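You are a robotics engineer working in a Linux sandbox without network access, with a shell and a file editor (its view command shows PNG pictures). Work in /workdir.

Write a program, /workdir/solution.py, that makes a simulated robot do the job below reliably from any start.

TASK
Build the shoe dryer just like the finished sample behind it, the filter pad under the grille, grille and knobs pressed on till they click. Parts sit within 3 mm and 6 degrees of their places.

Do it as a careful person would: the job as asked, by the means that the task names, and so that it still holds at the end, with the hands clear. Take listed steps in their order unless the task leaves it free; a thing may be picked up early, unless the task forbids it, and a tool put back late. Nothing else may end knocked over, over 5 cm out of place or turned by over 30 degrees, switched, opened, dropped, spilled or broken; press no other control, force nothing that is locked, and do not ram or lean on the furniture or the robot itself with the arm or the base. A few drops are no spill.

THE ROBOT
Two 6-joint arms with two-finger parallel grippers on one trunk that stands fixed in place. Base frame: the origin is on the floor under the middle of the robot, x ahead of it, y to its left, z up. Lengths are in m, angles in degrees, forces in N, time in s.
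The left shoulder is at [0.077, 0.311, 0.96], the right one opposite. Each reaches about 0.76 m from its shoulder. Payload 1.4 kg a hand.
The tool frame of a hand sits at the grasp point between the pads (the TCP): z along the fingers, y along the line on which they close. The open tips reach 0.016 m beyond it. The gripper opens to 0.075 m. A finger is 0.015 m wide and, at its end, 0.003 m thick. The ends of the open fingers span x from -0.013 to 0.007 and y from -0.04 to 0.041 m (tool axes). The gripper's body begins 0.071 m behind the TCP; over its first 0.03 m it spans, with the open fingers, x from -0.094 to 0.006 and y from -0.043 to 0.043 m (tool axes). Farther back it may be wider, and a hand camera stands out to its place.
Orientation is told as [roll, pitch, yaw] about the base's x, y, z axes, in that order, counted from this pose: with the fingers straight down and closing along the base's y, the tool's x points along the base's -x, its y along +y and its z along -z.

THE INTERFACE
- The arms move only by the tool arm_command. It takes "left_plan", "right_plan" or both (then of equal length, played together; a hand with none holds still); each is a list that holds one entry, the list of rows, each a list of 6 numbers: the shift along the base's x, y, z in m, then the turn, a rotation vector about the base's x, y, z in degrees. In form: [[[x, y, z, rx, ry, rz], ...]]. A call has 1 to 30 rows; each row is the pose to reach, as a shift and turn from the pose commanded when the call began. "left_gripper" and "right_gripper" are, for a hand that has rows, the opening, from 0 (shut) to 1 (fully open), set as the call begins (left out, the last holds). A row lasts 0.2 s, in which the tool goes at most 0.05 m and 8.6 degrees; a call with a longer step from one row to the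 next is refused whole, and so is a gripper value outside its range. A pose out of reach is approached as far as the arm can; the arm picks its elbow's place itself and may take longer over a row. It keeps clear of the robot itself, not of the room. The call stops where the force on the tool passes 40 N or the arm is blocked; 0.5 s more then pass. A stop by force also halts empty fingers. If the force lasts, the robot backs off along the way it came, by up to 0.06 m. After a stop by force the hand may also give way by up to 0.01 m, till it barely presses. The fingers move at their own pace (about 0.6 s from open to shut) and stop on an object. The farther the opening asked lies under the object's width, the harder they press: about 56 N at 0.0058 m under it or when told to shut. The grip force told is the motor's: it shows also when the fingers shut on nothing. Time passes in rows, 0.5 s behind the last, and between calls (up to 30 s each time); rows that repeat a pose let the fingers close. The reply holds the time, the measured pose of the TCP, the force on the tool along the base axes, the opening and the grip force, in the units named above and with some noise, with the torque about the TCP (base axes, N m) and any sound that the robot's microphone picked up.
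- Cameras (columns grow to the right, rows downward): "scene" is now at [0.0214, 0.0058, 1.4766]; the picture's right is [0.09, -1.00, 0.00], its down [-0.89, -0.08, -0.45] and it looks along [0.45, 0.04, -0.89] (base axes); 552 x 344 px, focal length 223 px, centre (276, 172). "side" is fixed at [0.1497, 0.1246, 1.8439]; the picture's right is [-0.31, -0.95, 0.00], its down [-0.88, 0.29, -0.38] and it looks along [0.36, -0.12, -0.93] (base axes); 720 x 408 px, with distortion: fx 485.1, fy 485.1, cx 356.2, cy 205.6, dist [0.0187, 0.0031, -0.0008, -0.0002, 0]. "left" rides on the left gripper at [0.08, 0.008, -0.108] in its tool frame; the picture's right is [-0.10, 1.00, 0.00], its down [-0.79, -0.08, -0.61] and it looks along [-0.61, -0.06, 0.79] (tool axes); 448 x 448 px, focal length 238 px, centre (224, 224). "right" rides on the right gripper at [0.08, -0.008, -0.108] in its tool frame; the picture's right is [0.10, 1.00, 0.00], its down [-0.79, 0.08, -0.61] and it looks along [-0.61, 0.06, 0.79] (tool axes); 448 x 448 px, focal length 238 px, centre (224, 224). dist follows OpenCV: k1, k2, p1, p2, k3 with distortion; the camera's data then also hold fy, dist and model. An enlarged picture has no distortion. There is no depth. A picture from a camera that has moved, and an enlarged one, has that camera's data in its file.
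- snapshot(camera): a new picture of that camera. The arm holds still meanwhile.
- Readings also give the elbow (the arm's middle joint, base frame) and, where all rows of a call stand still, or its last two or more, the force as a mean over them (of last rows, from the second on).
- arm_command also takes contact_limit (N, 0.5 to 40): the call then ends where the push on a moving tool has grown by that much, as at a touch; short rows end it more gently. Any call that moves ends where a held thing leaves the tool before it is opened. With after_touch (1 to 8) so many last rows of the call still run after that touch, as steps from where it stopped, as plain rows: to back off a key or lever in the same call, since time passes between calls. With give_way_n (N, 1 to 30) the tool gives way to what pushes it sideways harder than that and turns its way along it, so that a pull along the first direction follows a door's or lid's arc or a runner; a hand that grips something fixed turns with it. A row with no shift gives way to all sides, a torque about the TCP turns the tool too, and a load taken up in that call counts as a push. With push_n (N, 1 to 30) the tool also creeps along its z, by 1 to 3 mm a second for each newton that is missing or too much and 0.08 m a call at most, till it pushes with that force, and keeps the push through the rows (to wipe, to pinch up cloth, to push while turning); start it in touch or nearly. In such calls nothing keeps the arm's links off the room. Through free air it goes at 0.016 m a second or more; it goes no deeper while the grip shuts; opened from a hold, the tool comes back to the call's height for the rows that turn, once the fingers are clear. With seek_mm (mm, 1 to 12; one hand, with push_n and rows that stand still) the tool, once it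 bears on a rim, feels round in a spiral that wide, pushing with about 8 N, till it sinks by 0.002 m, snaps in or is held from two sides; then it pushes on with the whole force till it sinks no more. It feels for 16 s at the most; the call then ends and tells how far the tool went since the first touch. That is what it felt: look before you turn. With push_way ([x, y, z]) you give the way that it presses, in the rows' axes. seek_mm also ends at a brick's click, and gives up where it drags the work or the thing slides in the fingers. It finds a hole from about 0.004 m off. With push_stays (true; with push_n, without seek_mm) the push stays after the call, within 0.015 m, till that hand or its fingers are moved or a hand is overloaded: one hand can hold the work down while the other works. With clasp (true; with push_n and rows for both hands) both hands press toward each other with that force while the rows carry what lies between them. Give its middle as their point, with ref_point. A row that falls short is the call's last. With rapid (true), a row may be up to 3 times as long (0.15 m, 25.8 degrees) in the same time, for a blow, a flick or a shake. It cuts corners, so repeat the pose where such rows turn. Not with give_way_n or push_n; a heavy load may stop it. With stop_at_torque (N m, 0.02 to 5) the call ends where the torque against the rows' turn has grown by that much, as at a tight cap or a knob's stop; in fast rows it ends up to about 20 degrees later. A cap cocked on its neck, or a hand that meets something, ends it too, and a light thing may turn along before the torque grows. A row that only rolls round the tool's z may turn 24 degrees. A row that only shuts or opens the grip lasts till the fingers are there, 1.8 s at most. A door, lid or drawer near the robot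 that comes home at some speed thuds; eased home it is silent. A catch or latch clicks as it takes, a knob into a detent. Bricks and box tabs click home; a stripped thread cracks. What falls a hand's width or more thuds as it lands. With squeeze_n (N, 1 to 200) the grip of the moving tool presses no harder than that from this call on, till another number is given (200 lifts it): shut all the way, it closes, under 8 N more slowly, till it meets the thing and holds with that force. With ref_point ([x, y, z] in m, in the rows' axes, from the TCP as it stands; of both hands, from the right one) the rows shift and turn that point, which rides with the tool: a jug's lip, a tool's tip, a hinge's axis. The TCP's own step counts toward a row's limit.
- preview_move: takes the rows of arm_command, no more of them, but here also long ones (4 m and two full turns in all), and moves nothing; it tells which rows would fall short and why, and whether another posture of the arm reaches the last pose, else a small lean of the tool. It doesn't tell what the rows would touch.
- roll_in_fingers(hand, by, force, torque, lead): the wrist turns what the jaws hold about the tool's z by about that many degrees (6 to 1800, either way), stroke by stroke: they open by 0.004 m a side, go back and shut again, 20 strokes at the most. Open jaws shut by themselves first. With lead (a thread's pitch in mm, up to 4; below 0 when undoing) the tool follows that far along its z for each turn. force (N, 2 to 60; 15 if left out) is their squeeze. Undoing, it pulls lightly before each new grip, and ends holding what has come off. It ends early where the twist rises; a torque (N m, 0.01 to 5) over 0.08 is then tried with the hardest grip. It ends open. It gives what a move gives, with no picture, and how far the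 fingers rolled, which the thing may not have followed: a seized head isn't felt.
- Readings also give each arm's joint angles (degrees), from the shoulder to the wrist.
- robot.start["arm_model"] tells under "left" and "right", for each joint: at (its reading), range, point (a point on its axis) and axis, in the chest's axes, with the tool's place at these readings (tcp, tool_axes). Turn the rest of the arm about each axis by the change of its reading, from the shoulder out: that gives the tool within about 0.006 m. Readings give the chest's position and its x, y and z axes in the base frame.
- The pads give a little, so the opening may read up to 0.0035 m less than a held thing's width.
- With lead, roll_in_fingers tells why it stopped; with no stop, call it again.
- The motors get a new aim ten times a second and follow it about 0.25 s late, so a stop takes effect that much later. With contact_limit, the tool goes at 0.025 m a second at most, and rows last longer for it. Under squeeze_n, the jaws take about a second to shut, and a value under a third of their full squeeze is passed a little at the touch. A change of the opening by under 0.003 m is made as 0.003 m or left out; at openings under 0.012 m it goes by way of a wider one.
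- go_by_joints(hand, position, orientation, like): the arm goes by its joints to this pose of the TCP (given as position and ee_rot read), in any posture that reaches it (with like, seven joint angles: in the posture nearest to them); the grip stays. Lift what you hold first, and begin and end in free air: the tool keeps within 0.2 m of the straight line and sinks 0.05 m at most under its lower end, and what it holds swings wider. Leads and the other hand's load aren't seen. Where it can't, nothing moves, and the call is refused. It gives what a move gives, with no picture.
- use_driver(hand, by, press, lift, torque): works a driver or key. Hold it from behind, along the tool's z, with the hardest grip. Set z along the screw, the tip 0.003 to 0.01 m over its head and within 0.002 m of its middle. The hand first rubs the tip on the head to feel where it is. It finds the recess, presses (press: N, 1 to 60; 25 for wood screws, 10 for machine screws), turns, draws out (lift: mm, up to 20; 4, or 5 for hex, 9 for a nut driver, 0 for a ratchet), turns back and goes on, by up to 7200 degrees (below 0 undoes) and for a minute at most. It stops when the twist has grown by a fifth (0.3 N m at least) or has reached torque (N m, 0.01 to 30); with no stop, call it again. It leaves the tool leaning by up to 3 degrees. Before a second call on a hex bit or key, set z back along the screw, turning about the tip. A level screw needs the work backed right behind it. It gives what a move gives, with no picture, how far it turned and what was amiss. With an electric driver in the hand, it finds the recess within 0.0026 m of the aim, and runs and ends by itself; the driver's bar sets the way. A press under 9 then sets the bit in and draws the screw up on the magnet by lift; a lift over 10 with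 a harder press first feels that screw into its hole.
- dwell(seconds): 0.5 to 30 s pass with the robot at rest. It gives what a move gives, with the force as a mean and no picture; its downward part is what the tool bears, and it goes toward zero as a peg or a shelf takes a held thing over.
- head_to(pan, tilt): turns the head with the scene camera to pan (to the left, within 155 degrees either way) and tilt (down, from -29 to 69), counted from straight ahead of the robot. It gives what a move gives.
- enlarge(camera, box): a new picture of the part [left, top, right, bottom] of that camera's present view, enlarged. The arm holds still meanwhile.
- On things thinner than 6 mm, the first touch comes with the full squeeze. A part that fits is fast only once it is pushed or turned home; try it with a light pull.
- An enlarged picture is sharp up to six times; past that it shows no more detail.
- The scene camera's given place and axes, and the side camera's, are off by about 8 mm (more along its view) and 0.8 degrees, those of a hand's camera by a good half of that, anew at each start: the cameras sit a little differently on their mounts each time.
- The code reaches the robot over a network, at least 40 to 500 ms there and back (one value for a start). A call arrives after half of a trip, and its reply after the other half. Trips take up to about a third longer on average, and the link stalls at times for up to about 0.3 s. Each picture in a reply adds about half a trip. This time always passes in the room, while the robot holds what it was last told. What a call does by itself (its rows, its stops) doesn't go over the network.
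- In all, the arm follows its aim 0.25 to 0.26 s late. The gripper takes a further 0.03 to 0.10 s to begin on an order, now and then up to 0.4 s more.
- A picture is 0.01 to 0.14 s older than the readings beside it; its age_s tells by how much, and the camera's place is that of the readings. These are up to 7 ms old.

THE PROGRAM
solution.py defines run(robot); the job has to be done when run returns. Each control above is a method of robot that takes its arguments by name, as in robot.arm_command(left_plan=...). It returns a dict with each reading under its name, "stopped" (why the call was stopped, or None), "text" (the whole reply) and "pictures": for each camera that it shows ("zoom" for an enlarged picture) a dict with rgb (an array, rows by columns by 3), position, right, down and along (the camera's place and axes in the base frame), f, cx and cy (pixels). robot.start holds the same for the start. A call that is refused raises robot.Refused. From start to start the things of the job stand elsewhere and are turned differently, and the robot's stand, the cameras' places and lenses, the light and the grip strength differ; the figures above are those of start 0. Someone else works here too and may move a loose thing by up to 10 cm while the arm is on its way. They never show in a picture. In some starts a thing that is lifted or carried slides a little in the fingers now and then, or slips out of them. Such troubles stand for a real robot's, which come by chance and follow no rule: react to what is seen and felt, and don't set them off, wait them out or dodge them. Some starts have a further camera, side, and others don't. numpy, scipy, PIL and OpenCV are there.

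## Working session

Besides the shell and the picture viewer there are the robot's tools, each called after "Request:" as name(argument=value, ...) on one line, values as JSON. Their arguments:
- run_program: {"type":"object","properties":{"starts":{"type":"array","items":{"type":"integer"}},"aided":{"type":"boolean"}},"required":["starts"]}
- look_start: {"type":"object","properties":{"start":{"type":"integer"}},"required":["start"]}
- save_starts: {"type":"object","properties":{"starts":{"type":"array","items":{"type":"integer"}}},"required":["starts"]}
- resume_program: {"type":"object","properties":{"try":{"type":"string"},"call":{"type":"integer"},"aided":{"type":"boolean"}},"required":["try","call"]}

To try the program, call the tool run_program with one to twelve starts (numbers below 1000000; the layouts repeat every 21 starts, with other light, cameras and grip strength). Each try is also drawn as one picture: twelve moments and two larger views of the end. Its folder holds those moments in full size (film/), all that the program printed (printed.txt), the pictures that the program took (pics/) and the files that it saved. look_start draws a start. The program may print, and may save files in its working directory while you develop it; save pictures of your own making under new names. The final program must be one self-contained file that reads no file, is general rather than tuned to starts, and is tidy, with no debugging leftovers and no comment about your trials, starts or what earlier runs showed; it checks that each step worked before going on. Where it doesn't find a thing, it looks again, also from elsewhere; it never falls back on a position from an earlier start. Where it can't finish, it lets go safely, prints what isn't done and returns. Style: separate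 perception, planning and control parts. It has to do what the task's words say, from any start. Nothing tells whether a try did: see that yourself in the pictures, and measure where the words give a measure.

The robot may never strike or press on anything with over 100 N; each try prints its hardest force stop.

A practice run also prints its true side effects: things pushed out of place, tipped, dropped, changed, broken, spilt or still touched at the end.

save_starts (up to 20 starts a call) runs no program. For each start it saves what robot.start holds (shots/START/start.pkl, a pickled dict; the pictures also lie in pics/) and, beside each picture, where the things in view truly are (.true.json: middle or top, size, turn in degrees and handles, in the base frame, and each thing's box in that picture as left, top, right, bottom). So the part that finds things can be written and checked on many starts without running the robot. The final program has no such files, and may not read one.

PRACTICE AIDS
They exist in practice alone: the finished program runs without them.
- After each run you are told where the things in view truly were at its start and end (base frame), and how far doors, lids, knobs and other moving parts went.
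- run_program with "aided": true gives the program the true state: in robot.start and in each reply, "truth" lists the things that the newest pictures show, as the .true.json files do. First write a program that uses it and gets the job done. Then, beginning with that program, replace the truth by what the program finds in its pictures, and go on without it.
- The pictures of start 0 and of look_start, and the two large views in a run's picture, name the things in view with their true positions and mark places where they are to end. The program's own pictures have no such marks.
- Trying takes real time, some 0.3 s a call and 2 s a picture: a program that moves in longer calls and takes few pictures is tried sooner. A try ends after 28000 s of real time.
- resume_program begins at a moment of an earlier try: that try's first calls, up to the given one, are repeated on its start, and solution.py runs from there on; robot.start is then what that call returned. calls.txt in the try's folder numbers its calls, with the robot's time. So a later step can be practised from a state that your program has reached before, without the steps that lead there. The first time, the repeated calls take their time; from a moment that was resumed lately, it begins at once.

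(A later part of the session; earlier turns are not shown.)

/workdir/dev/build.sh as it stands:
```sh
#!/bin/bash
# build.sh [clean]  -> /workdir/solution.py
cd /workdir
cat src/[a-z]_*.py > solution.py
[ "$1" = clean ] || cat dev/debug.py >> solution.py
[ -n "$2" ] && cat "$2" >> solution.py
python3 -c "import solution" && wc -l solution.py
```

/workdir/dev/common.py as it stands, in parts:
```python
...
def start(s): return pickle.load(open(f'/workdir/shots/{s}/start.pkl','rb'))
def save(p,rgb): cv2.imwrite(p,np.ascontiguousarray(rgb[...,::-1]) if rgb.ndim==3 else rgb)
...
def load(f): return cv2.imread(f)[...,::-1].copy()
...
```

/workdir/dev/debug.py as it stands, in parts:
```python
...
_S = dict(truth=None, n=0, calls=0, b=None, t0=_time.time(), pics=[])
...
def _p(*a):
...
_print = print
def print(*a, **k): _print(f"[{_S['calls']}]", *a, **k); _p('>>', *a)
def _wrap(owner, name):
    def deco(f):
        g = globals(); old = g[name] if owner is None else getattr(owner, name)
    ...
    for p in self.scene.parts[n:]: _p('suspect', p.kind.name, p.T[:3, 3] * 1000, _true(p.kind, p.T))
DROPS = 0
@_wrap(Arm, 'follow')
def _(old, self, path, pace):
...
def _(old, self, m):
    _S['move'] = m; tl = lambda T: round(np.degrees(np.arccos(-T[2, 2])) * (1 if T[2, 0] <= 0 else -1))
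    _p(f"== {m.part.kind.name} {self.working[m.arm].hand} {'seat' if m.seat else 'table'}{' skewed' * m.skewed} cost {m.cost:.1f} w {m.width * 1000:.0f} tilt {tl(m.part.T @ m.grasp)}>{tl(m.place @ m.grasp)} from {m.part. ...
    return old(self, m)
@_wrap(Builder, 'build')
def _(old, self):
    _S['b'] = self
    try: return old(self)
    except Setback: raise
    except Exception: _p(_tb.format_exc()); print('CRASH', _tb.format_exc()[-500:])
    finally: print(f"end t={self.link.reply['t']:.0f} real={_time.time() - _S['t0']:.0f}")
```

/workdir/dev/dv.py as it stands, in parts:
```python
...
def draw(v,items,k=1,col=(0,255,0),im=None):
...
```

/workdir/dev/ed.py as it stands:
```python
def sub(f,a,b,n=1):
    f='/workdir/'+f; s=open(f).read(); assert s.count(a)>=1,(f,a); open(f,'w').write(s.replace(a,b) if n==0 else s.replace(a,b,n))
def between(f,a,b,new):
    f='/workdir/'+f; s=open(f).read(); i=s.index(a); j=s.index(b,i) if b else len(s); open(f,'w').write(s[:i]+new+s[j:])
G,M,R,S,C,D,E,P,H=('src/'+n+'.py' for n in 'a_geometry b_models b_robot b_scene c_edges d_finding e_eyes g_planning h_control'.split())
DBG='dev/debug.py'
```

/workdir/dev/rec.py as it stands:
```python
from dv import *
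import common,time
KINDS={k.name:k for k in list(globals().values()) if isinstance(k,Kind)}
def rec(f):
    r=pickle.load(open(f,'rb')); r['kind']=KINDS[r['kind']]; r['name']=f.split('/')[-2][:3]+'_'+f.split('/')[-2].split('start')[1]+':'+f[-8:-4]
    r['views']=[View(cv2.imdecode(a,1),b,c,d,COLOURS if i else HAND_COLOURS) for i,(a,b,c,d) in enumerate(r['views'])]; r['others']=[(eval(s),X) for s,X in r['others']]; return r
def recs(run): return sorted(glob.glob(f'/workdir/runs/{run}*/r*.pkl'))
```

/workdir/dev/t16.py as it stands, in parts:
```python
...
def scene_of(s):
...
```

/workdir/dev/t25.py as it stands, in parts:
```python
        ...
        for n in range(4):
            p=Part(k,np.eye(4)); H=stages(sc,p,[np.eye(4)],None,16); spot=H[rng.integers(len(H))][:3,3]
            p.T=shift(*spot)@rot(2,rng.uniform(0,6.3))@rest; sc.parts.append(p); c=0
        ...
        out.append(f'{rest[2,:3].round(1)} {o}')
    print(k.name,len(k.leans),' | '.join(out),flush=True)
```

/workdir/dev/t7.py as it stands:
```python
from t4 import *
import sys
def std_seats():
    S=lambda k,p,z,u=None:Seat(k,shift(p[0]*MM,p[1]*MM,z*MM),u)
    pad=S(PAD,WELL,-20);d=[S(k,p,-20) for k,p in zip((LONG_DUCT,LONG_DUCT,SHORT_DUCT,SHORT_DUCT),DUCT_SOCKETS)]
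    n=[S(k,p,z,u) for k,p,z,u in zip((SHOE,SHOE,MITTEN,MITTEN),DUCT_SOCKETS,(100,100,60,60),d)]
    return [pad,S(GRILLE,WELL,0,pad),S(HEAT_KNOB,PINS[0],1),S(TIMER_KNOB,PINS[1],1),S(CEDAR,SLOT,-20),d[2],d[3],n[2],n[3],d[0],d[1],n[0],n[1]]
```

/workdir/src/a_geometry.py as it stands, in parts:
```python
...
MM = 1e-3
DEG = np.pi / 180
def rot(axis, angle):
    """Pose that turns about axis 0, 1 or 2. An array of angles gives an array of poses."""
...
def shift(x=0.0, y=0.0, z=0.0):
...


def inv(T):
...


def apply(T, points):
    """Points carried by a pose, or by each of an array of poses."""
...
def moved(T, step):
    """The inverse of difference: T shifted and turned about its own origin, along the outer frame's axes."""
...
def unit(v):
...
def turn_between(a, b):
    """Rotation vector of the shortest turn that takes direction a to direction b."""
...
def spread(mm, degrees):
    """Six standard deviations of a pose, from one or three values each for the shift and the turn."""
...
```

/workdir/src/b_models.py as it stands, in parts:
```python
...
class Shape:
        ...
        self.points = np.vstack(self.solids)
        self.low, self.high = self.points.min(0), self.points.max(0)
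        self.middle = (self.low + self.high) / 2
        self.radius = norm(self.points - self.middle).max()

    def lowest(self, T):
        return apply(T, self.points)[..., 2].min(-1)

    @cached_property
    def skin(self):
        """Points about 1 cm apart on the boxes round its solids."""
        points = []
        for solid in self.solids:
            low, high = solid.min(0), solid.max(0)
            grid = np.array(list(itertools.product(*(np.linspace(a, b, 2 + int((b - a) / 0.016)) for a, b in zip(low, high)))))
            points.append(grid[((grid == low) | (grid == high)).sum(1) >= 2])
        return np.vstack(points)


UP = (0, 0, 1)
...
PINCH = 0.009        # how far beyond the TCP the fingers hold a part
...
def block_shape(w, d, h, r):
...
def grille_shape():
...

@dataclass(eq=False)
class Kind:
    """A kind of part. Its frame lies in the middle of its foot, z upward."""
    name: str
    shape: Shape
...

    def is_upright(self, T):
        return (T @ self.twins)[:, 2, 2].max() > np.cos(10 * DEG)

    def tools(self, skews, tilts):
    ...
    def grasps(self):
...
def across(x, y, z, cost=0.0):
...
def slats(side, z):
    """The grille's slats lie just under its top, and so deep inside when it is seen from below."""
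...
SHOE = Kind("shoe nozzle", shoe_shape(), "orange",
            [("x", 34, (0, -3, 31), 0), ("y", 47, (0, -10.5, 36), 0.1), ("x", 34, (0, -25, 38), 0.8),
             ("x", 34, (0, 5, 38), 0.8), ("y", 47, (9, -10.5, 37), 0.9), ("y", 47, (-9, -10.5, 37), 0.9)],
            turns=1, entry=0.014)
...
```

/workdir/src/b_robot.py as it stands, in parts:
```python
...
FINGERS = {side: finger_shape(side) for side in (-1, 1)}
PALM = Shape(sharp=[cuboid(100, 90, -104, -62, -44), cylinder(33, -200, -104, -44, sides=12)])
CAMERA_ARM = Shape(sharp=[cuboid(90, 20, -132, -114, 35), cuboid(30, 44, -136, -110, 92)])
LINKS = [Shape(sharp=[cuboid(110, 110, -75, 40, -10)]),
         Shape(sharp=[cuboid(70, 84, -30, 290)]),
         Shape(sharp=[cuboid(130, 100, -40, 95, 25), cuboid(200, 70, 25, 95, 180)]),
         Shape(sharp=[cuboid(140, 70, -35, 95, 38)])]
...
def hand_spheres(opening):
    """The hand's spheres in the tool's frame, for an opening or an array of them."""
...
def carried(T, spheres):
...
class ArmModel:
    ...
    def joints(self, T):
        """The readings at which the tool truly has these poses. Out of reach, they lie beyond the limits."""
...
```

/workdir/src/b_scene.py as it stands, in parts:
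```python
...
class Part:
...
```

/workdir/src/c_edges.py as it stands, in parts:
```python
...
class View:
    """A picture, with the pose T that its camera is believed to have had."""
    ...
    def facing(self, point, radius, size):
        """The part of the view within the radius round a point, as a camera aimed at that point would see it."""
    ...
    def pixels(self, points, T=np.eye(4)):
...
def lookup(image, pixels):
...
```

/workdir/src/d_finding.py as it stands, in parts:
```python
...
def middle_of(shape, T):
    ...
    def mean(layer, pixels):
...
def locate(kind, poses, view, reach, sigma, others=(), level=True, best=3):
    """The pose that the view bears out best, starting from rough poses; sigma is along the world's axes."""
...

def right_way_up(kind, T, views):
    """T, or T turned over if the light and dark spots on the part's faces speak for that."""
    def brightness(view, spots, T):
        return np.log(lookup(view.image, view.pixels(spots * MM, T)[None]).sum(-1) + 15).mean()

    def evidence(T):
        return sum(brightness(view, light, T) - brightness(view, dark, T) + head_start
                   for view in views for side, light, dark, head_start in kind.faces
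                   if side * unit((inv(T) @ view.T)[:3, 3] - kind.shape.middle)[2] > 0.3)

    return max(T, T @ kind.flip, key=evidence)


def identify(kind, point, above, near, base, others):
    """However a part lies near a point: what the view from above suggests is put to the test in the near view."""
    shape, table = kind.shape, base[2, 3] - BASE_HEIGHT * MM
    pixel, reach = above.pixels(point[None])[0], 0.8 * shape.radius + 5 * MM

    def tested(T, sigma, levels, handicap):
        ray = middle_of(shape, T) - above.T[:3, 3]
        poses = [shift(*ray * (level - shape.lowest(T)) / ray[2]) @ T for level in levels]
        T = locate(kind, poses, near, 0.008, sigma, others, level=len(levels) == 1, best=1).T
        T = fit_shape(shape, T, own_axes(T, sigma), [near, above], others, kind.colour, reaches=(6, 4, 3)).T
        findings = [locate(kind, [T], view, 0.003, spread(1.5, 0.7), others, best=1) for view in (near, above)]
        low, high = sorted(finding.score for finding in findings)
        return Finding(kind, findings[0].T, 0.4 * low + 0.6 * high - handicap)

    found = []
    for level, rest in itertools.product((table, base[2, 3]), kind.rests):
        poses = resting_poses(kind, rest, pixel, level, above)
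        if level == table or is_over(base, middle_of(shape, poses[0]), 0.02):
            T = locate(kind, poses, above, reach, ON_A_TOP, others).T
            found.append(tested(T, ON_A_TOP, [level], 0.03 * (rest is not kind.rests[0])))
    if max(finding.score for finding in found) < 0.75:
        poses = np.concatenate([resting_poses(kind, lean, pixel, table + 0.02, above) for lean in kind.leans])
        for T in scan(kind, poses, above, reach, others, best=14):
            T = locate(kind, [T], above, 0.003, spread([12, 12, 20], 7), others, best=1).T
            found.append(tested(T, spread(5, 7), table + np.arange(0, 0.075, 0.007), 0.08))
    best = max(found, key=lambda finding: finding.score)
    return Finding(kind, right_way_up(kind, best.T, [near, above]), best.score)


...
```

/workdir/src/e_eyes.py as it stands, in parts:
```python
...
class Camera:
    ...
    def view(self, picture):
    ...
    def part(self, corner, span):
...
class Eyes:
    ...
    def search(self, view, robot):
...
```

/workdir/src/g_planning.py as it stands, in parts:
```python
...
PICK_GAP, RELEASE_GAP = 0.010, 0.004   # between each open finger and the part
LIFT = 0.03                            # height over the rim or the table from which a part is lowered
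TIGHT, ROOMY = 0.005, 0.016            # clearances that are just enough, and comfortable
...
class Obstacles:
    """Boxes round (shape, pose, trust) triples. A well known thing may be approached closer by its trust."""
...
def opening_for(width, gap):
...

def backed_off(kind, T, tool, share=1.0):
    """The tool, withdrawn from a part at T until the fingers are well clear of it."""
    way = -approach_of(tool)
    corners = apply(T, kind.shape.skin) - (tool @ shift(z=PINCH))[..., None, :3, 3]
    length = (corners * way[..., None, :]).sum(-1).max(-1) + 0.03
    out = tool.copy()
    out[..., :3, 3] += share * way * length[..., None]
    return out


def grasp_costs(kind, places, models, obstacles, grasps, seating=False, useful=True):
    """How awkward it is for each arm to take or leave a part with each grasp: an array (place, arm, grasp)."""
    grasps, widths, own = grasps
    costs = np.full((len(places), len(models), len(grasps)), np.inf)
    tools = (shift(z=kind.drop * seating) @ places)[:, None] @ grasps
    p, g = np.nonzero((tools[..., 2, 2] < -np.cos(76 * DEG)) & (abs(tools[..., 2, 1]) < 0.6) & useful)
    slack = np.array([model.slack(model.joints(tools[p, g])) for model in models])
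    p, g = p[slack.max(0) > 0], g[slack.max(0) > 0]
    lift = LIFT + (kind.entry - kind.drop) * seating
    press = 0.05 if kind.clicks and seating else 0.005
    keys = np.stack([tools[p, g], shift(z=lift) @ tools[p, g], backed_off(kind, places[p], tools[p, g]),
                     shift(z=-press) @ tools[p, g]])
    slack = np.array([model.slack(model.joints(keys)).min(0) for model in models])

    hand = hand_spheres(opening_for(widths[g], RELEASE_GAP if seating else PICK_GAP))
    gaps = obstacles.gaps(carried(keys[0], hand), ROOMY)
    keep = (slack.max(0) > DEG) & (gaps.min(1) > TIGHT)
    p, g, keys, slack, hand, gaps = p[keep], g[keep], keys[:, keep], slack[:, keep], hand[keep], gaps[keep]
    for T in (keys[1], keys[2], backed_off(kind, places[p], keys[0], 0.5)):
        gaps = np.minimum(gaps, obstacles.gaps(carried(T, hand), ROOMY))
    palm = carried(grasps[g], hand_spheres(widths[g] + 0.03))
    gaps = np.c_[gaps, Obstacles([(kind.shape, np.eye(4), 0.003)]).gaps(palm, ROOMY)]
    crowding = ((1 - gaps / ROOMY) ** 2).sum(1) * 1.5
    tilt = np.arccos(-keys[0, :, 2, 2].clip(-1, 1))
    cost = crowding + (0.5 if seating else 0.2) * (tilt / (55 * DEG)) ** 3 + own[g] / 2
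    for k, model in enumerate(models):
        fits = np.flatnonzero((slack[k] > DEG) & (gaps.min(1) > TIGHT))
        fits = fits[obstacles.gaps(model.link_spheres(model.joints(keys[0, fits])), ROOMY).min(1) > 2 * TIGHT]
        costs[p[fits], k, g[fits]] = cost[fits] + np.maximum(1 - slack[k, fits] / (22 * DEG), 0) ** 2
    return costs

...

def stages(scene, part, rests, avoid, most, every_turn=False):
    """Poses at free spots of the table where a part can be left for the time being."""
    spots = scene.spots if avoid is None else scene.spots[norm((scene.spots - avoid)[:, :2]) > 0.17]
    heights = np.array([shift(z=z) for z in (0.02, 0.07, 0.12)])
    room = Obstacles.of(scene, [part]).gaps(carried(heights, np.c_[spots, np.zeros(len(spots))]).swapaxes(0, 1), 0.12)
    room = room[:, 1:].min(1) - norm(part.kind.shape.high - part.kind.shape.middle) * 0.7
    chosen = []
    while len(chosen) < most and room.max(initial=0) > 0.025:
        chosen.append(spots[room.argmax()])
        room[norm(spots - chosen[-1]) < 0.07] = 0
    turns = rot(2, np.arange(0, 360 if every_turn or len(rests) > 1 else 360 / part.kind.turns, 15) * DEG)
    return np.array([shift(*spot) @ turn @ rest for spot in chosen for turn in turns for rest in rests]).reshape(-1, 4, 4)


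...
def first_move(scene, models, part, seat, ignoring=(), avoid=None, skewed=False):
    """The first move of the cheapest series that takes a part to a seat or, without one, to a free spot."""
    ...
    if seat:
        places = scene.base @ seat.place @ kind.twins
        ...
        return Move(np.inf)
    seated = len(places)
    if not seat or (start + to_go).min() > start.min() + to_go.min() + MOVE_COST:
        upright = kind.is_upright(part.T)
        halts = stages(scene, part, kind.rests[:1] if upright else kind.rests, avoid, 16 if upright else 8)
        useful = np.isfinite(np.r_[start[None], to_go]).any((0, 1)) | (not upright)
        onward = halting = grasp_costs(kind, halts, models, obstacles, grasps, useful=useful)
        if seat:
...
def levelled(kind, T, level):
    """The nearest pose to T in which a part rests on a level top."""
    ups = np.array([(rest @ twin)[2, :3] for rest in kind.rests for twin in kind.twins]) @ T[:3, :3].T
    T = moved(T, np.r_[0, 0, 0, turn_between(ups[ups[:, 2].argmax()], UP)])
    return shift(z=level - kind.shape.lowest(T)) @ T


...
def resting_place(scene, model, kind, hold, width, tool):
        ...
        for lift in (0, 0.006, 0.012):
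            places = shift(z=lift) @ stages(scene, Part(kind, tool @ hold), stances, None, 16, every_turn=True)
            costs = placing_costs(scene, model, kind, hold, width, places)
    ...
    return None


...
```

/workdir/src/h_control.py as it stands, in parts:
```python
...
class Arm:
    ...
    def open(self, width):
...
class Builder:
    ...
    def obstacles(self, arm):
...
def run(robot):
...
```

```bash
kill -- -$(cat /tmp/bash_jobs.1000/610934d5c32e/pid); free -m | head -2; cd /workdir/dev; cat > e1.py <<'EOF'
from ed import *
sub(P,'''    tools = (shift(z=kind.drop * seating) @ places)[:, None] @ grasps
    p, g = np.nonzero((tools[..., 2, 2] < -np.cos(76 * DEG)) & (abs(tools[..., 2, 1]) < 0.6) & useful)
    slack = np.array([model.slack(model.joints(tools[p, g])) for model in models])
    p, g = p[slack.max(0) > 0], g[slack.max(0) > 0]
    lift = LIFT + (kind.entry - kind.drop) * seating
    press = 0.05 if kind.clicks and seating else 0.005
    keys = np.stack([tools[p, g], shift(z=lift) @ tools[p, g], backed_off(kind, places[p], tools[p, g]),
                     shift(z=-press) @ tools[p, g]])
    slack = np.array([model.slack(model.joints(keys)).min(0) for model in models])

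    hand = hand_spheres(opening_for(widths[g], RELEASE_GAP if seating else PICK_GAP))
    gaps = obstacles.gaps(carried(keys[0], hand), ROOMY)
    keep = (slack.max(0) > DEG) & (gaps.min(1) > TIGHT)
    p, g, keys, slack, hand, gaps = p[keep], g[keep], keys[:, keep], slack[:, keep], hand[keep], gaps[keep]
    for T in (keys[1], keys[2], backed_off(kind, places[p], keys[0], 0.5)):
        gaps = np.minimum(gaps, obstacles.gaps(carried(T, hand), ROOMY))
    palm = carried(grasps[g], hand_spheres(widths[g] + 0.03))
    gaps = np.c_[gaps, Obstacles([(kind.shape, np.eye(4), 0.003)]).gaps(palm, ROOMY)]
''','''    hands = hand_spheres(opening_for(widths, RELEASE_GAP if seating else PICK_GAP))
    palms = Obstacles([(kind.shape, np.eye(4), 0.003)]).gaps(carried(grasps, hand_spheres(widths + 0.03)), ROOMY)

    # First what depends on the part's stance alone: the fingers point downward and stay above its foot.
    stances, stance = np.unique(places[:, 2, :3].round(4), axis=0, return_inverse=True)
    spheres, ups = carried(grasps, hands), np.einsum("si,gij->sgj", stances, grasps[:, :3, :3])
    feet = (stances @ kind.shape.points.T).min(1, keepdims=True)
    above = np.array([(spheres[..., :3] @ up - spheres[..., 3]).min(1) for up in stances]) > feet - 0.012
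    handy = above & (ups[..., 2] < -np.cos(76 * DEG)) & (abs(ups[..., 1]) < 0.6) & (palms.min(1) > TIGHT) & useful
    p, g = np.nonzero(handy[stance.ravel()])
    tools = (shift(z=kind.drop * seating) @ places)[p] @ grasps[g]
    keep = np.max([model.slack(model.joints(tools)) for model in models], axis=0) > DEG
    p, g, tools = p[keep], g[keep], tools[keep]

    gaps = obstacles.gaps(carried(tools, hands[g]), ROOMY)
    keep = gaps.min(1) > TIGHT
    p, g, tools, gaps = p[keep], g[keep], tools[keep], gaps[keep]
    lift = LIFT + (kind.entry - kind.drop) * seating
    press = 0.05 if kind.clicks and seating else 0.005
    keys = np.stack([tools, shift(z=lift) @ tools, backed_off(kind, places[p], tools), shift(z=-press) @ tools])
    slack = np.array([model.slack(model.joints(keys)).min(0) for model in models])
    for T in (keys[1], keys[2], (keys[0] + keys[2]) / 2):
        gaps = np.minimum(gaps, obstacles.gaps(carried(T, hands[g]), ROOMY))
    gaps = np.c_[gaps, palms[g]]
''')
sub(P,'''def backed_off(kind, T, tool, share=1.0):''','''def backed_off(kind, T, tool):''')
sub(P,'''    corners = apply(T, kind.shape.skin) - (tool @ shift(z=PINCH))[..., None, :3, 3]''','''    corners = apply(T, kind.shape.corners) - (tool @ shift(z=PINCH))[..., None, :3, 3]''')
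sub(P,'''+= share * way *''','''+= way *''')
sub(M,'''    @cached_property
    def skin(self):''','''    @cached_property
    def corners(self):
        return np.array(list(itertools.product(*zip(self.low, self.high))))

    @cached_property
    def skin(self):''')
sub(P,'''def stages(scene, part, rests, avoid, most, every_turn=False):''','''def stages(scene, part, stances, avoid, most, turns):''')
between(P,'''    turns = rot(2, np.arange(0, 360 if every_turn''','''

@dataclass
class Move''','''    poses = [shift(*spot) @ turn @ stance for spot in chosen for turn in rot(2, turns * DEG) for stance in stances]
    return np.reshape(poses, (-1, 4, 4))


def halts_for(scene, part, avoid):
    """Stages for a part on its way. One that has fallen may need some at which it is only half set up."""
    kind = part.kind
    if kind.is_upright(part.T):
        return stages(scene, part, kind.rests[:1], avoid, 16, np.arange(0, 360 / kind.turns, 15))
    now = kind.uprightness(part.T)
    rests = [rest for rest in kind.rests if kind.uprightness(rest) > now + 0.3 or rest is kind.rests[0]]
    return stages(scene, part, [*rests, kind.rest_like(part.T)], avoid, 6, np.arange(0, 360, 24))
''')
sub(M,'''    def is_upright(self, T):
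        return (T @ self.twins)[:, 2, 2].max() > np.cos(10 * DEG)
''','''    def uprightness(self, T):
        return (T @ self.twins)[:, 2, 2].max()

    def is_upright(self, T):
        return self.uprightness(T) > np.cos(10 * DEG)

    def rest_like(self, T):
        """The way of resting that is nearest to the pose T."""
        rests = np.concatenate([rest @ self.twins for rest in self.rests])
        return rests[(rests[:, 2, :3] @ T[2, :3]).argmax()]
''')
between(P,'''    ups = np.array([(rest @ twin)''','''    return shift(z=level''','''    T = moved(T, np.r_[0, 0, 0, turn_between(T[:3, :3] @ kind.rest_like(T)[2, :3], UP)])
''')
between(P,'''        upright = kind.is_upright(part.T)
''','''        onward = halting''','''        halts, useful = halts_for(scene, part, avoid), np.isfinite(np.r_[start[None], to_go]).any((0, 1))
        if not kind.is_upright(part.T):
            useful = np.arange(len(useful)) % 2 == 0
''')
sub(P,'''stances, None, 16, every_turn=True)''','''stances, None, 16, np.arange(0, 360, 15))''')
sub('dev/t25.py','None,16)','None,16,np.zeros(1))')
sub('dev/t25.py',"    print(k.name,","    print(k.name,f'{(time.time()-t0)/len(k.rests)/4:.0f}s',")
sub('dev/t25.py',"out=[]","out=[]; t0=time.time()")
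EOF
python3 e1.py; cat > t26.py <<'EOF'
from t16 import *
import cProfile,pstats,resource
sc,M=scene_of(5); sc.parts=sc.parts[::3]
k=SHOE; seat=next(s for s in sc.seats if s.kind is k); p=Part(k,shift(.42,.1,.74)@k.rests[5]); sc.parts.append(p)
cProfile.run('m=first_move(sc,M,p,seat)','/tmp/prof'); print(m.cost,len(k.grasps[0]),resource.getrusage(0).ru_maxrss/1e3); pstats.Stats('/tmp/prof').sort_stats('cumtime').print_stats(12)
EOF
python3 t26.py | cut -c1-130 | grep -v '^$'
```

```text
               total        used        free      shared  buff/cache   available
Mem:            3984        1255        2748          13         208        2729
3.430478693596262 864 347.384
Tue Dec 29 15:21:57 2026    /tmp/prof
         72376 function calls in 3.561 seconds
   Ordered by: cumulative time
   List reduced from 180 to 12 due to restriction <12>
   ncalls  tottime  percall  cumtime  percall filename:lineno(function)
        1    0.000    0.000    3.561    3.561 {built-in method builtins.exec}
        1    0.000    0.000    3.561    3.561 <string>:1(<module>)
        1    0.021    0.021    3.561    3.561 /workdir/src/g_planning.py:154(first_move)
        3    0.044    0.015    3.522    1.174 /workdir/src/g_planning.py:60(grasp_costs)
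       22    0.588    0.027    2.710    0.123 /workdir/src/g_planning.py:27(gaps)
     3584    1.430    0.000    1.430    0.000 {method 'reduce' of 'numpy.ufunc' objects}
      872    0.001    0.000    0.753    0.001 {method 'max' of 'numpy.ndarray' objects}
     1528    0.689    0.000    0.692    0.000 /workdir/src/a_geometry.py:53(apply)
     1544    0.003    0.000    0.616    0.000 /workdir/src/a_geometry.py:83(norm)
       18    0.022    0.001    0.412    0.023 /workdir/src/b_robot.py:139(joints)
```

```bash
cd /workdir/dev; cat plan_all.sh; time (timeout 500 python3 t25.py 5 "long duct" "shoe nozzle" "heat knob" > /tmp/o1 2>&1 & timeout 500 python3 t25.py 5  "filter pad" "mitten nozzle" "cedar block" "filter grille" > /tmp/o2 2>&1; wait); cat /tmp/o1 /tmp/o2
```

```text
(OMP_NUM_THREADS=1 timeout 570 python3 t16.py $1 > /tmp/a.txt 2>&1 & OMP_NUM_THREADS=1 timeout 570 python3 t16.py $2 > /tmp/b.txt 2>&1; wait); cat /tmp/a.txt /tmp/b.txt
long duct 2s 75 [0. 0. 1.] 1111 | [0. 1. 0.] 1111 | [1. 0. 0.] 1212 | [ 0.  0. -1.] 2322
shoe nozzle 7s 118 [0. 0. 1.] 2121 | [-1.  0.  0.] 1212 | [1. 0. 0.] 2231 | [0.  0.8 0.6] 3322 | [ 0. -1. -0.] 2211 | [ 0.  0. -1.] 2223 | [ 0.   0.8 -0.6] 4343
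heat knob 10s 14 [0. 0. 1.] 1111 | [ 0.  0. -1.] 2232 | [ 0.1 -1.   0. ] 1212
filter pad 1s 37 [0. 0. 1.] 1111 | [0. 1. 0.] 2122 | [-1.  0.  0.] 1112
mitten nozzle 5s 75 [0. 0. 1.] 1122 | [ 0.   1.  -0.1] 2122 | [-1.   0.   0.1] 2322 | [ 0.  0. -1.] 2233
cedar block 20s 37 [0. 0. 1.] 1111 | [-1.  0.  0.] ???????7???????7???????7???????7 | [0. 1. 0.] 1122
filter grille 1s 75 [0. 0. 1.] 1111 | [ 0.  0. -1.] XXXX | [ 0. -1.  0.] 1122 | [-1.  0.  0.] 1211
real	5m49.336s
user	11m1.114s
sys	0m18.809s
```

```bash
cd /workdir/dev; cat > e1.py <<'EOF'
from ed import *
between(M,'PAD = Kind(','HEAT_KNOB,','''PAD = Kind("filter pad", block_shape(60, 31.9, 18.1, 2.5), "yellow", across(60, 32, 16) + [("y", 32, (18, 0, 16), 1.2)],
           flips=True, entry=0.02, drop=0.014, squeeze=8)
CEDAR = Kind("cedar block", block_shape(16, 27.9, 45, 1.6), "brown",
             across(16, 28, 35) + across(16, 28, 42, 0.7) + [("x", 16, (0, 7, 41), 0.9), ("y", 28, (5, 0, 36), 1)],
             flips=True, entry=0.02)
GRILLE = Kind("filter grille", grille_shape(), "grey",
              [("y", 44, (0, 0, 11), 0), ("x", 72, (0, 0, 11), 1.2), ("y", 44, (22, 0, 11), 1.6),
               ("y", 44, (22, 0, 1), 1.6)], entry=0.002, clicks=True, faces=(slats(1, 11.2), slats(-1, 8.8)))
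''')
EOF
python3 e1.py; cat > t27.py <<'EOF'
from rec import *
ims=[]
for run,rn,sn,pt in (('020_start3',161,134,None),('020_start3',120,117,None),('020_start3',103,14,None),('020_start3',69,14,None),('020_start14',859,864,(.66,.06,.79))):
    r=rec(f'/workdir/runs/{run}/r{rn:04d}.pkl'); rgb,f,c,T,base,_,_=pickle.load(open(f'/workdir/runs/{run}/s{sn:04d}.pkl','rb')); A=View(rgb,f,c,T); k=r['kind']; N=r['views'][0]
    o=[x for x in r['others'] if x[0] not in (PALM,CAMERA_ARM,*LINKS,*FINGERS.values())]
    t=time.time(); F=identify(k,np.array(pt) if pt else middle_of(k.shape,r['T']),A,N,base,o); print(k.name,round(F.score,2),F.T[2,:3],middle_of(k.shape,F.T),time.time()-t)
    for v in (N,A):
        w=v.facing(middle_of(k.shape,F.T),k.shape.radius*1.6,200); ims.append(draw(w,[(k.shape,F.T,o)]))
save('/workdir/v/a.png',np.hstack(ims))
EOF
(timeout 300 python3 t25.py 5 "cedar block" "filter grille" > /tmp/o2 2>&1 & python3 t27.py; wait); cat /tmp/o2
```

```text
heat knob 0.56 [ 0.1  1.  -0. ] [0.34 0.58 0.77] 8.460224866867065
heat knob 0.92 [-0.01 -0.01 -1.  ] [0.16 0.67 0.76] 1.2734618186950684
heat knob 0.91 [-0.    0.01  1.  ] [0.14 0.67 0.76] 1.649383783340454
filter grille 0.82 [-0.01 -0.    1.  ] [0.34 0.35 0.76] 2.0184991359710693
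long duct 0.74 [-0.02  1.   -0.02] [0.66 0.07 0.79] 13.67630672454834
cedar block 3s 37 [0. 0. 1.] 1111 | [-1.  0.  0.] 1222 | [0. 1. 0.] 122X
filter grille 1s 75 [0. 0. 1.] 1111 | [ 0.  0. -1.] 2223 | [ 0. -1.  0.] 2222 | [-1.  0.  0.] 2211
```

View /workdir/v/a.png

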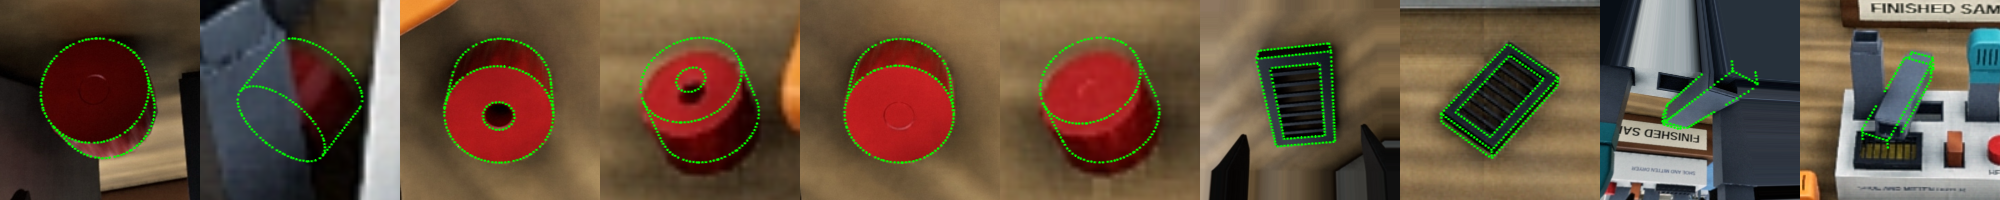

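```bash
cd /workdir/dev; cat > e1.py <<'EOF'
from ed import *
between(D,'def right_way_up(','def identify(','''def right_way_up(kind, T, views, others):
    """T, or T turned over if the light and dark spots on the part's faces speak for that."""
    def brightness(view, spots, T):
        return np.log(lookup(view.image, view.pixels(spots * MM, T)[None]).sum(-1) + 15).mean()

    def evidence(view, T):
        return sum(brightness(view, light, T) - brightness(view, dark, T) + head_start
                   for side, light, dark, head_start in kind.faces
                   if side * unit((inv(T) @ view.T)[:3, 3] - kind.shape.middle)[2] > 0.3)

    findings = [(view, locate(kind, [T], view, 0.005, spread(2, 0.7), others, best=1)) for view in views]
    doubt = sum(f.score ** 2 * (evidence(view, f.T @ kind.flip) - evidence(view, f.T)) for view, f in findings)
    return T @ kind.flip if doubt > 0 else T


''')
sub(D,'right_way_up(kind, best.T, [near, above])','right_way_up(kind, best.T, [near, above], others)')
sub(D,'for finding in found) < 0.75:','for finding in found) < 0.82:')
sub(D,'0.075, 0.007), 0.08))','0.075, 0.007), 0.06))')
sub(DBG,'DROPS = 0\n',"import os as _os\n_n = re.search(r'start(\\d+)', _os.getcwd()); DROPS = 0.35 if _n and 1000 <= int(_n[1]) < 2000 else 0\n")
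sub(DBG,'''real={_time.time() - _S['t0']:.0f}")\n''','''real={_time.time() - _S['t0']:.0f}")\n''')
sub(DBG,'''    finally: print(f"end t={self.link.reply['t']:.0f} real={_time.time() - _S['t0']:.0f}")''','''    finally: import resource; print(f"end t={self.link.reply['t']:.0f} real={_time.time() - _S['t0']:.0f} cpu={_time.process_time():.0f} {resource.getrusage(0).ru_maxrss // 1000}MB"); _p(_os.getcwd())''')
sub(DBG,'''def print(*a, **k): _print(f"[{_S['calls']}]", *a, **k); _p('>>', *a)''','''def print(*a, **k):
    _p('>>', *a)
    if not a[0].startswith('Setback'): _print(f"[{_S['calls']}]", *a, **k)''')
EOF
python3 e1.py; cd ..; dev/build.sh; cd dev; python3 t27.py; (for i in $(seq 40); do sleep 60; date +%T; free -m | sed -n 2p; ps aux --sort=-%cpu | head -4 | cut -c1-200; done > /tmp/mon.txt 2>&1 &)
```

```text
2543 solution.py
heat knob 0.56 [ 0.1  1.  -0. ] [0.34 0.58 0.77] 6.061525344848633
heat knob 0.92 [-0.01 -0.01 -1.  ] [0.16 0.67 0.76] 1.0202505588531494
heat knob 0.91 [-0.    0.01  1.  ] [0.14 0.67 0.76] 0.9502503871917725
filter grille 0.82 [-0.01 -0.    1.  ] [0.34 0.35 0.76] 1.6048784255981445
long duct 0.74 [-0.02  1.   -0.02] [0.66 0.07 0.79] 10.318045854568481
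```

Request:
run_program(starts=[3,14,7,11,1008,1013,1010,1014], aided=true)

```text
start 3: the program ran to its end; ended at 1213 s after 570 calls; force stops 0; side effects: none; picture: runs/021_start3/film.png
truly, at the start (base frame, m): long duct middle [0.352, 0.632, 0.807], turned -75.0 degrees; long duct middle [0.431, 0.295, 0.807], turned 52.0 degrees; short duct middle [0.307, 0.584, 0.787], turned -113.0 degrees; short duct middle [0.579, 0.231, 0.787], turned -157.0 degrees; shoe nozzle middle [0.603, 0.516, 0.763], turned -144.0 degrees; shoe nozzle middle [0.189, 0.635, 0.763], turned -51.0 degrees; mitten nozzle middle [0.528, 0.506, 0.769], turned 113.0 degrees; mitten nozzle middle [0.655, 0.237, 0.769], turned -39.0 degrees; filter pad middle [0.485, 0.238, 0.749], turned 161.0 degrees; cedar block middle [0.75, 0.187, 0.762], turned -84.0 degrees; filter grille middle [0.33, 0.353, 0.746], turned -175.0 degrees; heat knob middle [0.129, 0.666, 0.749], turned -23.0 degrees; timer knob middle [0.555, 0.044, 0.749], turned 83.0 degrees; dryer base middle [0.417, 0.46, 0.771], turned -45.0 degrees
truly, at the end (base frame, m): long duct middle [0.373, 0.546, 0.837], turned -45.0 degrees; long duct middle [0.417, 0.503, 0.837], turned -45.0 degrees; short duct middle [0.505, 0.415, 0.817], turned 135.0 degrees; short duct middle [0.461, 0.459, 0.817], turned 135.0 degrees; shoe nozzle middle [0.41, 0.495, 0.913], turned -45.0 degrees; shoe nozzle middle [0.366, 0.539, 0.913], turned -45.0 degrees; mitten nozzle middle [0.505, 0.416, 0.879], turned -45.0 degrees; mitten nozzle middle [0.461, 0.459, 0.879], turned -45.0 degrees; filter pad middle [0.345, 0.487, 0.779], turned -45.0 degrees; cedar block middle [0.395, 0.437, 0.792],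 turned -45.0 degrees; filter grille middle [0.345, 0.486, 0.796], turned 135.0 degrees; heat knob middle [0.429, 0.403, 0.8], turned -97.0 degrees; timer knob middle [0.464, 0.368, 0.8], turned 56.0 degrees
[570] end t=1210 real=1400 cpu=102 392MB
[570] The shoe dryer is built.

start 14: the program ran to its end; ended at 1912 s after 1296 calls; force stops 0; side effects: none; picture: runs/021_start14/film.png
truly, at the start (base frame, m): long duct middle [0.534, 0.258, 0.807], turned 27.0 degrees; long duct middle [0.492, -0.115, 0.807], turned -114.0 degrees; short duct middle [0.756, 0.151, 0.787], turned -85.0 degrees; short duct middle [0.47, -0.047, 0.787], turned 48.0 degrees; shoe nozzle middle [0.783, -0.239, 0.763], turned -56.0 degrees; shoe nozzle middle [0.563, 0.149, 0.763], turned -175.0 degrees; mitten nozzle middle [0.578, 0.38, 0.769], turned 163.0 degrees; mitten nozzle middle [0.693, -0.255, 0.769], turned -91.0 degrees; filter pad middle [0.47, -0.193, 0.749], turned 143.0 degrees; cedar block middle [0.544, -0.346, 0.762], turned 106.0 degrees; filter grille middle [0.461, 0.044, 0.746], turned -21.0 degrees; heat knob middle [0.519, 0.329, 0.749], turned 29.0 degrees; timer knob middle [0.533, -0.419, 0.749], turned -145.0 degrees; dryer base middle [0.62, -0.02, 0.771], turned -90.0 degrees
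truly, at the end (base frame, m): long duct middle [0.655, 0.069, 0.837], turned 95.0 degrees; long duct middle [0.661, 0.008, 0.837], turned -84.0 degrees; short duct middle [0.673, -0.116, 0.817], turned -84.0 degrees; short duct middle [0.667, -0.054, 0.817], turned 96.0 degrees; shoe nozzle middle [0.651, 0.007, 0.913], turned -84.0 degrees; shoe nozzle middle [0.645, 0.069, 0.913], turned -85.0 degrees; mitten nozzle middle [0.673, -0.116, 0.879], turned 96.0 degrees; mitten nozzle middle [0.667, -0.053, 0.879], turned -84.0 degrees; filter pad middle [0.596, 0.041, 0.779], turned 95.0 degrees; cedar block middle [0.603, -0.029, 0.792], turned 96.0 degrees; filter grille middle [0.596, 0.041, 0.796], turned 95.0 degrees; heat knob middle [0.607, -0.077, 0.8], turned 0.0 degrees; timer knob middle [0.612, -0.127, 0.8], turned -95.0 degrees
[1296] end t=1912 real=2454 cpu=121 352MB
[1296] The shoe dryer is built.

start 7: the program ran to its end; ended at 1285 s after 860 calls; force stops 0; side effects: none; picture: runs/021_start7/film.png
truly, at the start (base frame, m): long duct middle [0.678, 0.13, 0.807], turned 3.0 degrees; long duct middle [0.476, -0.239, 0.807], turned -57.0 degrees; short duct middle [0.5, -0.039, 0.787], turned -170.0 degrees; short duct middle [0.476, -0.587, 0.787], turned 136.0 degrees; shoe nozzle middle [0.646, -0.448, 0.763], turned -75.0 degrees; shoe nozzle middle [0.533, 0.125, 0.763], turned 63.0 degrees; mitten nozzle middle [0.409, -0.186, 0.769], turned -127.0 degrees; mitten nozzle middle [0.557, -0.465, 0.769], turned 88.0 degrees; filter pad middle [0.57, -0.395, 0.749], turned -121.0 degrees; cedar block middle [0.484, -0.31, 0.762], turned -50.0 degrees; filter grille middle [0.459, -0.118, 0.746], turned -1.0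 degrees; heat knob middle [0.57, 0.061, 0.749], turned -97.0 degrees; timer knob middle [0.477, -0.518, 0.749], turned 89.0 degrees; dryer base middle [0.62, -0.12, 0.771], turned -90.0 degrees
truly, at the end (base frame, m): long duct middle [0.65, -0.089, 0.837], turned -90.0 degrees; long duct middle [0.65, -0.027, 0.837], turned -90.0 degrees; short duct middle [0.65, -0.213, 0.817], turned 90.0 degrees; short duct middle [0.65, -0.151, 0.817], turned 90.0 degrees; shoe nozzle middle [0.64, -0.027, 0.913], turned -90.0 degrees; shoe nozzle middle [0.64, -0.089, 0.913], turned -90.0 degrees; mitten nozzle middle [0.65, -0.151, 0.879], turned -90.0 degrees; mitten nozzle middle [0.65, -0.213, 0.879], turned 90.0 degrees; filter pad middle [0.588, -0.05, 0.779], turned -89.0 degrees; cedar block middle [0.588, -0.119, 0.792], turned -90.0 degrees; filter grille middle [0.588, -0.05, 0.796], turned -89.0 degrees; heat knob middle [0.588, -0.168, 0.8], turned -142.0 degrees; timer knob middle [0.588, -0.218, 0.8], turned -123.0 degrees
[860] end t=1284 real=1555 cpu=98 434MB
[860] The shoe dryer is built.

start 11: the program ran to its end; ended at 1254 s after 731 calls; force stops 0; side effects: none; picture: runs/021_start11/film.png
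truly, at the start (base frame, m): long duct middle [0.399, 0.288, 0.807], turned 51.0 degrees; long duct middle [0.594, -0.309, 0.807], turned 119.0 degrees; short duct middle [0.663, 0.107, 0.787], turned 97.0 degrees; short duct middle [0.432, -0.426, 0.787], turned 115.0 degrees; shoe nozzle middle [0.47, -0.249, 0.763], turned 164.0 degrees; shoe nozzle middle [0.631, 0.387, 0.763], turned -30.0 degrees; mitten nozzle middle [0.468, 0.33, 0.769], turned -19.0 degrees; mitten nozzle middle [0.697, -0.299, 0.769], turned -15.0 degrees; filter pad middle [0.429, -0.128, 0.749], turned -83.0 degrees; cedar block middle [0.717, -0.08, 0.762], turned 86.0 degrees; filter grille middle [0.4, 0.086, 0.746], turned -94.0 degrees; heat knob middle [0.491, 0.147, 0.749], turned -52.0 degrees; timer knob middle [0.414, -0.303, 0.749], turned -92.0 degrees; dryer base middle [0.57, -0.02, 0.771], turned -90.0 degrees
truly, at the end (base frame, m): long duct middle [0.6, 0.073, 0.837], turned 90.0 degrees; long duct middle [0.6, 0.011, 0.837], turned 90.0 degrees; short duct middle [0.6, -0.113, 0.817], turned 90.0 degrees; short duct middle [0.6, -0.051, 0.817], turned 90.0 degrees; shoe nozzle middle [0.59, 0.011, 0.913], turned -90.0 degrees; shoe nozzle middle [0.59, 0.072, 0.913], turned -90.0 degrees; mitten nozzle middle [0.6, -0.051, 0.879], turned -90.0 degrees; mitten nozzle middle [0.601, -0.112, 0.879], turned -90.0 degrees; filter pad middle [0.539, 0.05, 0.779], turned -90.0 degrees; cedar block middle [0.538, -0.02, 0.792], turned 90.0 degrees; filter grille middle [0.538, 0.05, 0.796], turned -89.0 degrees; heat knob middle [0.538, -0.068, 0.8], turned -92.0 degrees; timer knob middle [0.538, -0.118, 0.8], turned 57.0 degrees
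[731] end t=1252 real=1483 cpu=82 440MB
[731] The shoe dryer is built.

start 1008: the program ran to its end; ended at 476 s after 289 calls; force stops 0; side effects: none; picture: runs/021_start1008/film.png
truly, at the start (base frame, m): long duct middle [0.531, 0.485, 0.807], turned 52.0 degrees; long duct middle [0.343, -0.328, 0.807], turned -67.0 degrees; short duct middle [0.517, 0.231, 0.787], turned -39.0 degrees; short duct middle [0.558, -0.366, 0.787], turned 82.0 degrees; shoe nozzle middle [0.549, -0.191, 0.763], turned 82.0 degrees; shoe nozzle middle [0.576, 0.348, 0.763], turned 89.0 degrees; mitten nozzle middle [0.627, 0.24, 0.769], turned 59.0 degrees; mitten nozzle middle [0.472, -0.196, 0.769], turned 73.0 degrees; filter pad middle [0.395, -0.033, 0.749], turned -42.0 degrees; cedar block middle [0.61, -0.271, 0.762], turned 17.0 degrees; filter grille middle [0.384, 0.065, 0.746], turned -172.0 degrees; heat knob middle [0.375, 0.139, 0.749], turned -58.0 degrees; timer knob middle [0.339, -0.163, 0.749], turned -98.0 degrees; dryer base middle [0.52, 0.03, 0.771], turned -90.0 degrees
truly, at the end (base frame, m): long duct middle [0.531, 0.485, 0.807], turned 52.0 degrees; long duct middle [0.343, -0.328, 0.807], turned -67.0 degrees; short duct middle [0.517, 0.231, 0.787], turned -39.0 degrees; short duct middle [0.558, -0.366, 0.787], turned 82.0 degrees; shoe nozzle middle [0.549, -0.191, 0.763], turned 82.0 degrees; shoe nozzle middle [0.576, 0.348, 0.763], turned 89.0 degrees; mitten nozzle middle [0.627, 0.24, 0.769], turned 59.0 degrees; mitten nozzle middle [0.472, -0.196, 0.769], turned 73.0 degrees; filter pad middle [0.488, 0.1, 0.779], turned 90.0 degrees; cedar block middle [0.61, -0.271, 0.762], turned 17.0 degrees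; filter grille middle [0.488, 0.1, 0.796], turned 90.0 degrees; heat knob middle [0.488, -0.018, 0.8], turned -115.0 degrees; timer knob middle [0.339, -0.163, 0.749], turned -98.0 degrees
solution.py:2534: RuntimeWarning: invalid value encountered in arccos
  _S['move'] = m; tl = lambda T: round(np.degrees(np.arccos(-T[2, 2])) * (1 if T[2, 0] <= 0 else -1))
[289] CRASH                                                                                                                                                                                  ~~^^^^^^^^^^^^^^^^^^^
  File "solution.py", line 2534, in <lambda>
    _S['move'] = m; tl = lambda T: round(np.degrees(np.arccos(-T[2, 2])) * (1 if T[2, 0] <= 0 else -1))
                                   ~~~~~^^^^^^^^^^^^^^^^^^^^^^^^^^^^^^^^^^^^^^^^^^^^^^^^^^^^^^^^^^^^^^^
ValueError: cannot convert float NaN to integer

[289] end t=475 real=523 cpu=52 366MB
[289] Not done: timer knob, cedar block, short duct, short duct, mitten nozzle, mitten nozzle, long duct, long duct, shoe nozzle, shoe nozzle.

start 1013: the program ran to its end; ended at 369 s after 189 calls; force stops 0; side effects: none; picture: runs/021_start1013/film.png
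truly, at the start (base frame, m): long duct middle [0.705, 0.023, 0.807], turned -23.0 degrees; long duct middle [0.589, -0.271, 0.807], turned 8.0 degrees; short duct middle [0.581, 0.153, 0.787], turned -2.0 degrees; short duct middle [0.361, -0.432, 0.787], turned -110.0 degrees; shoe nozzle middle [0.419, -0.137, 0.763], turned 161.0 degrees; shoe nozzle middle [0.57, 0.336, 0.763], turned -40.0 degrees; mitten nozzle middle [0.623, 0.228, 0.769], turned 160.0 degrees; mitten nozzle middle [0.431, -0.469, 0.769], turned -160.0 degrees; filter pad middle [0.483, -0.297, 0.749], turned 39.0 degrees; cedar block middle [0.372, -0.325, 0.762], turned -143.0 degrees; filter grille middle [0.409, -0.016, 0.746], turned 6.0 degrees; heat knob middle [0.482, 0.232, 0.749], turned -113.0 degrees; timer knob middle [0.484, -0.366, 0.749], turned 54.0 degrees; dryer base middle [0.57, -0.07, 0.771], turned -90.0 degrees
truly, at the end (base frame, m): long duct middle [0.705, 0.023, 0.807], turned -23.0 degrees; long duct middle [0.589, -0.271, 0.807], turned 8.0 degrees; short duct middle [0.581, 0.153, 0.787], turned -2.0 degrees; short duct middle [0.361, -0.432, 0.787], turned -110.0 degrees; shoe nozzle middle [0.419, -0.137, 0.763], turned 161.0 degrees; shoe nozzle middle [0.57, 0.336, 0.763], turned -40.0 degrees; mitten nozzle middle [0.623, 0.228, 0.769], turned 160.0 degrees; mitten nozzle middle [0.431, -0.469, 0.769], turned -160.0 degrees; filter pad middle [0.539, 0.0, 0.779], turned 90.0 degrees; cedar block middle [0.372, -0.325, 0.762], turned -143.0 degrees; filter grille middle [0.415, 0.03, 0.776], turned -151.0 degrees; heat knob middle [0.482, 0.232, 0.749], turned -113.0 degrees; timer knob middle [0.484, -0.366, 0.749], turned 54.0 degrees
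solution.py:2534: RuntimeWarning: invalid value encountered in arccos
  _S['move'] = m; tl = lambda T: round(np.degrees(np.arccos(-T[2, 2])) * (1 if T[2, 0] <= 0 else -1))
[189] CRASH                                                                                                                                                                                  ~~^^^^^^^^^^^^^^^^^^^
  File "solution.py", line 2534, in <lambda>
    _S['move'] = m; tl = lambda T: round(np.degrees(np.arccos(-T[2, 2])) * (1 if T[2, 0] <= 0 else -1))
                                   ~~~~~^^^^^^^^^^^^^^^^^^^^^^^^^^^^^^^^^^^^^^^^^^^^^^^^^^^^^^^^^^^^^^^
ValueError: cannot convert float NaN to integer

[189] end t=369 real=466 cpu=84 328MB
[189] Not done: filter grille, heat knob, timer knob, cedar block, short duct, short duct, mitten nozzle, mitten nozzle, long duct, long duct, shoe nozzle, shoe nozzle.

start 1010: the program ran to its end; ended at 2332 s after 1172 calls; force stops 3, the hardest at 44 N; side effects: none; picture: runs/021_start1010/film.png
truly, at the start (base frame, m): long duct middle [0.535, 0.164, 0.807], turned 29.0 degrees; long duct middle [0.408, -0.321, 0.807], turned -117.0 degrees; short duct middle [0.329, -0.134, 0.787], turned -147.0 degrees; short duct middle [0.601, -0.424, 0.787], turned -107.0 degrees; shoe nozzle middle [0.648, -0.069, 0.763], turned -3.0 degrees; shoe nozzle middle [0.452, 0.297, 0.763], turned 113.0 degrees; mitten nozzle middle [0.552, 0.104, 0.769], turned -99.0 degrees; mitten nozzle middle [0.33, -0.322, 0.769], turned 100.0 degrees; filter pad middle [0.488, -0.313, 0.749], turned 62.0 degrees; cedar block middle [0.472, -0.388, 0.762], turned 135.0 degrees; filter grille middle [0.395, -0.036, 0.746], turned -49.0 degrees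; heat knob middle [0.388, 0.13, 0.749], turned -100.0 degrees; timer knob middle [0.501, -0.5, 0.749], turned 22.0 degrees; dryer base middle [0.52, -0.12, 0.771], turned -90.0 degrees; folded football shirt middle [0.475, 0.757, 0.791], turned -90.0 degrees
truly, at the end (base frame, m): long duct middle [0.55, -0.089, 0.837], turned 90.0 degrees; long duct middle [0.55, -0.027, 0.837], turned -90.0 degrees; short duct middle [0.55, -0.213, 0.817], turned 90.0 degrees; short duct middle [0.55, -0.151, 0.817], turned -90.0 degrees; shoe nozzle middle [0.54, -0.027, 0.913], turned -90.0 degrees; shoe nozzle middle [0.54, -0.089, 0.913], turned -90.0 degrees; mitten nozzle middle [0.55, -0.213, 0.879], turned -90.0 degrees; mitten nozzle middle [0.551, -0.15, 0.879], turned 90.0 degrees; filter pad middle [0.488, -0.05, 0.779], turned 90.0 degrees; cedar block middle [0.489, -0.12, 0.792], turned 90.0 degrees; filter grille middle [0.488, -0.05, 0.796], turned -91.0 degrees; heat knob middle [0.488, -0.168, 0.8], turned -157.0 degrees; timer knob middle [0.488, -0.218, 0.8], turned -165.0 degrees
[1172] end t=2330 real=2478 cpu=305 809MB
[1172] The shoe dryer is built.

start 1014: the program ran to its end; ended at 2891 s after 1505 calls; force stops 5, the hardest at 44 N; side effects: none; picture: runs/021_start1014/film.png
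truly, at the start (base frame, m): long duct middle [0.483, 0.321, 0.807], turned 66.0 degrees; long duct middle [0.305, -0.135, 0.807], turned 111.0 degrees; short duct middle [0.43, 0.357, 0.787], turned 128.0 degrees; short duct middle [0.683, -0.212, 0.787], turned -165.0 degrees; shoe nozzle middle [0.502, -0.347, 0.763], turned 130.0 degrees; shoe nozzle middle [0.506, 0.213, 0.763], turned -79.0 degrees; mitten nozzle middle [0.43, 0.425, 0.769], turned -100.0 degrees; mitten nozzle middle [0.51, -0.209, 0.769], turned -100.0 degrees; filter pad middle [0.393, -0.251, 0.749], turned 129.0 degrees; cedar block middle [0.457, -0.287, 0.762], turned 15.0 degrees; filter grille middle [0.337, 0.039, 0.746], turned -69.0 degrees; heat knob middle [0.336, 0.221, 0.749], turned -86.0 degrees; timer knob middle [0.402, -0.494, 0.749], turned -142.0 degrees
truly, at the end (base frame, m): 
[1505] end t=2886 real=2930 cpu=387 839MB
[1505] Not done: timer knob.
```

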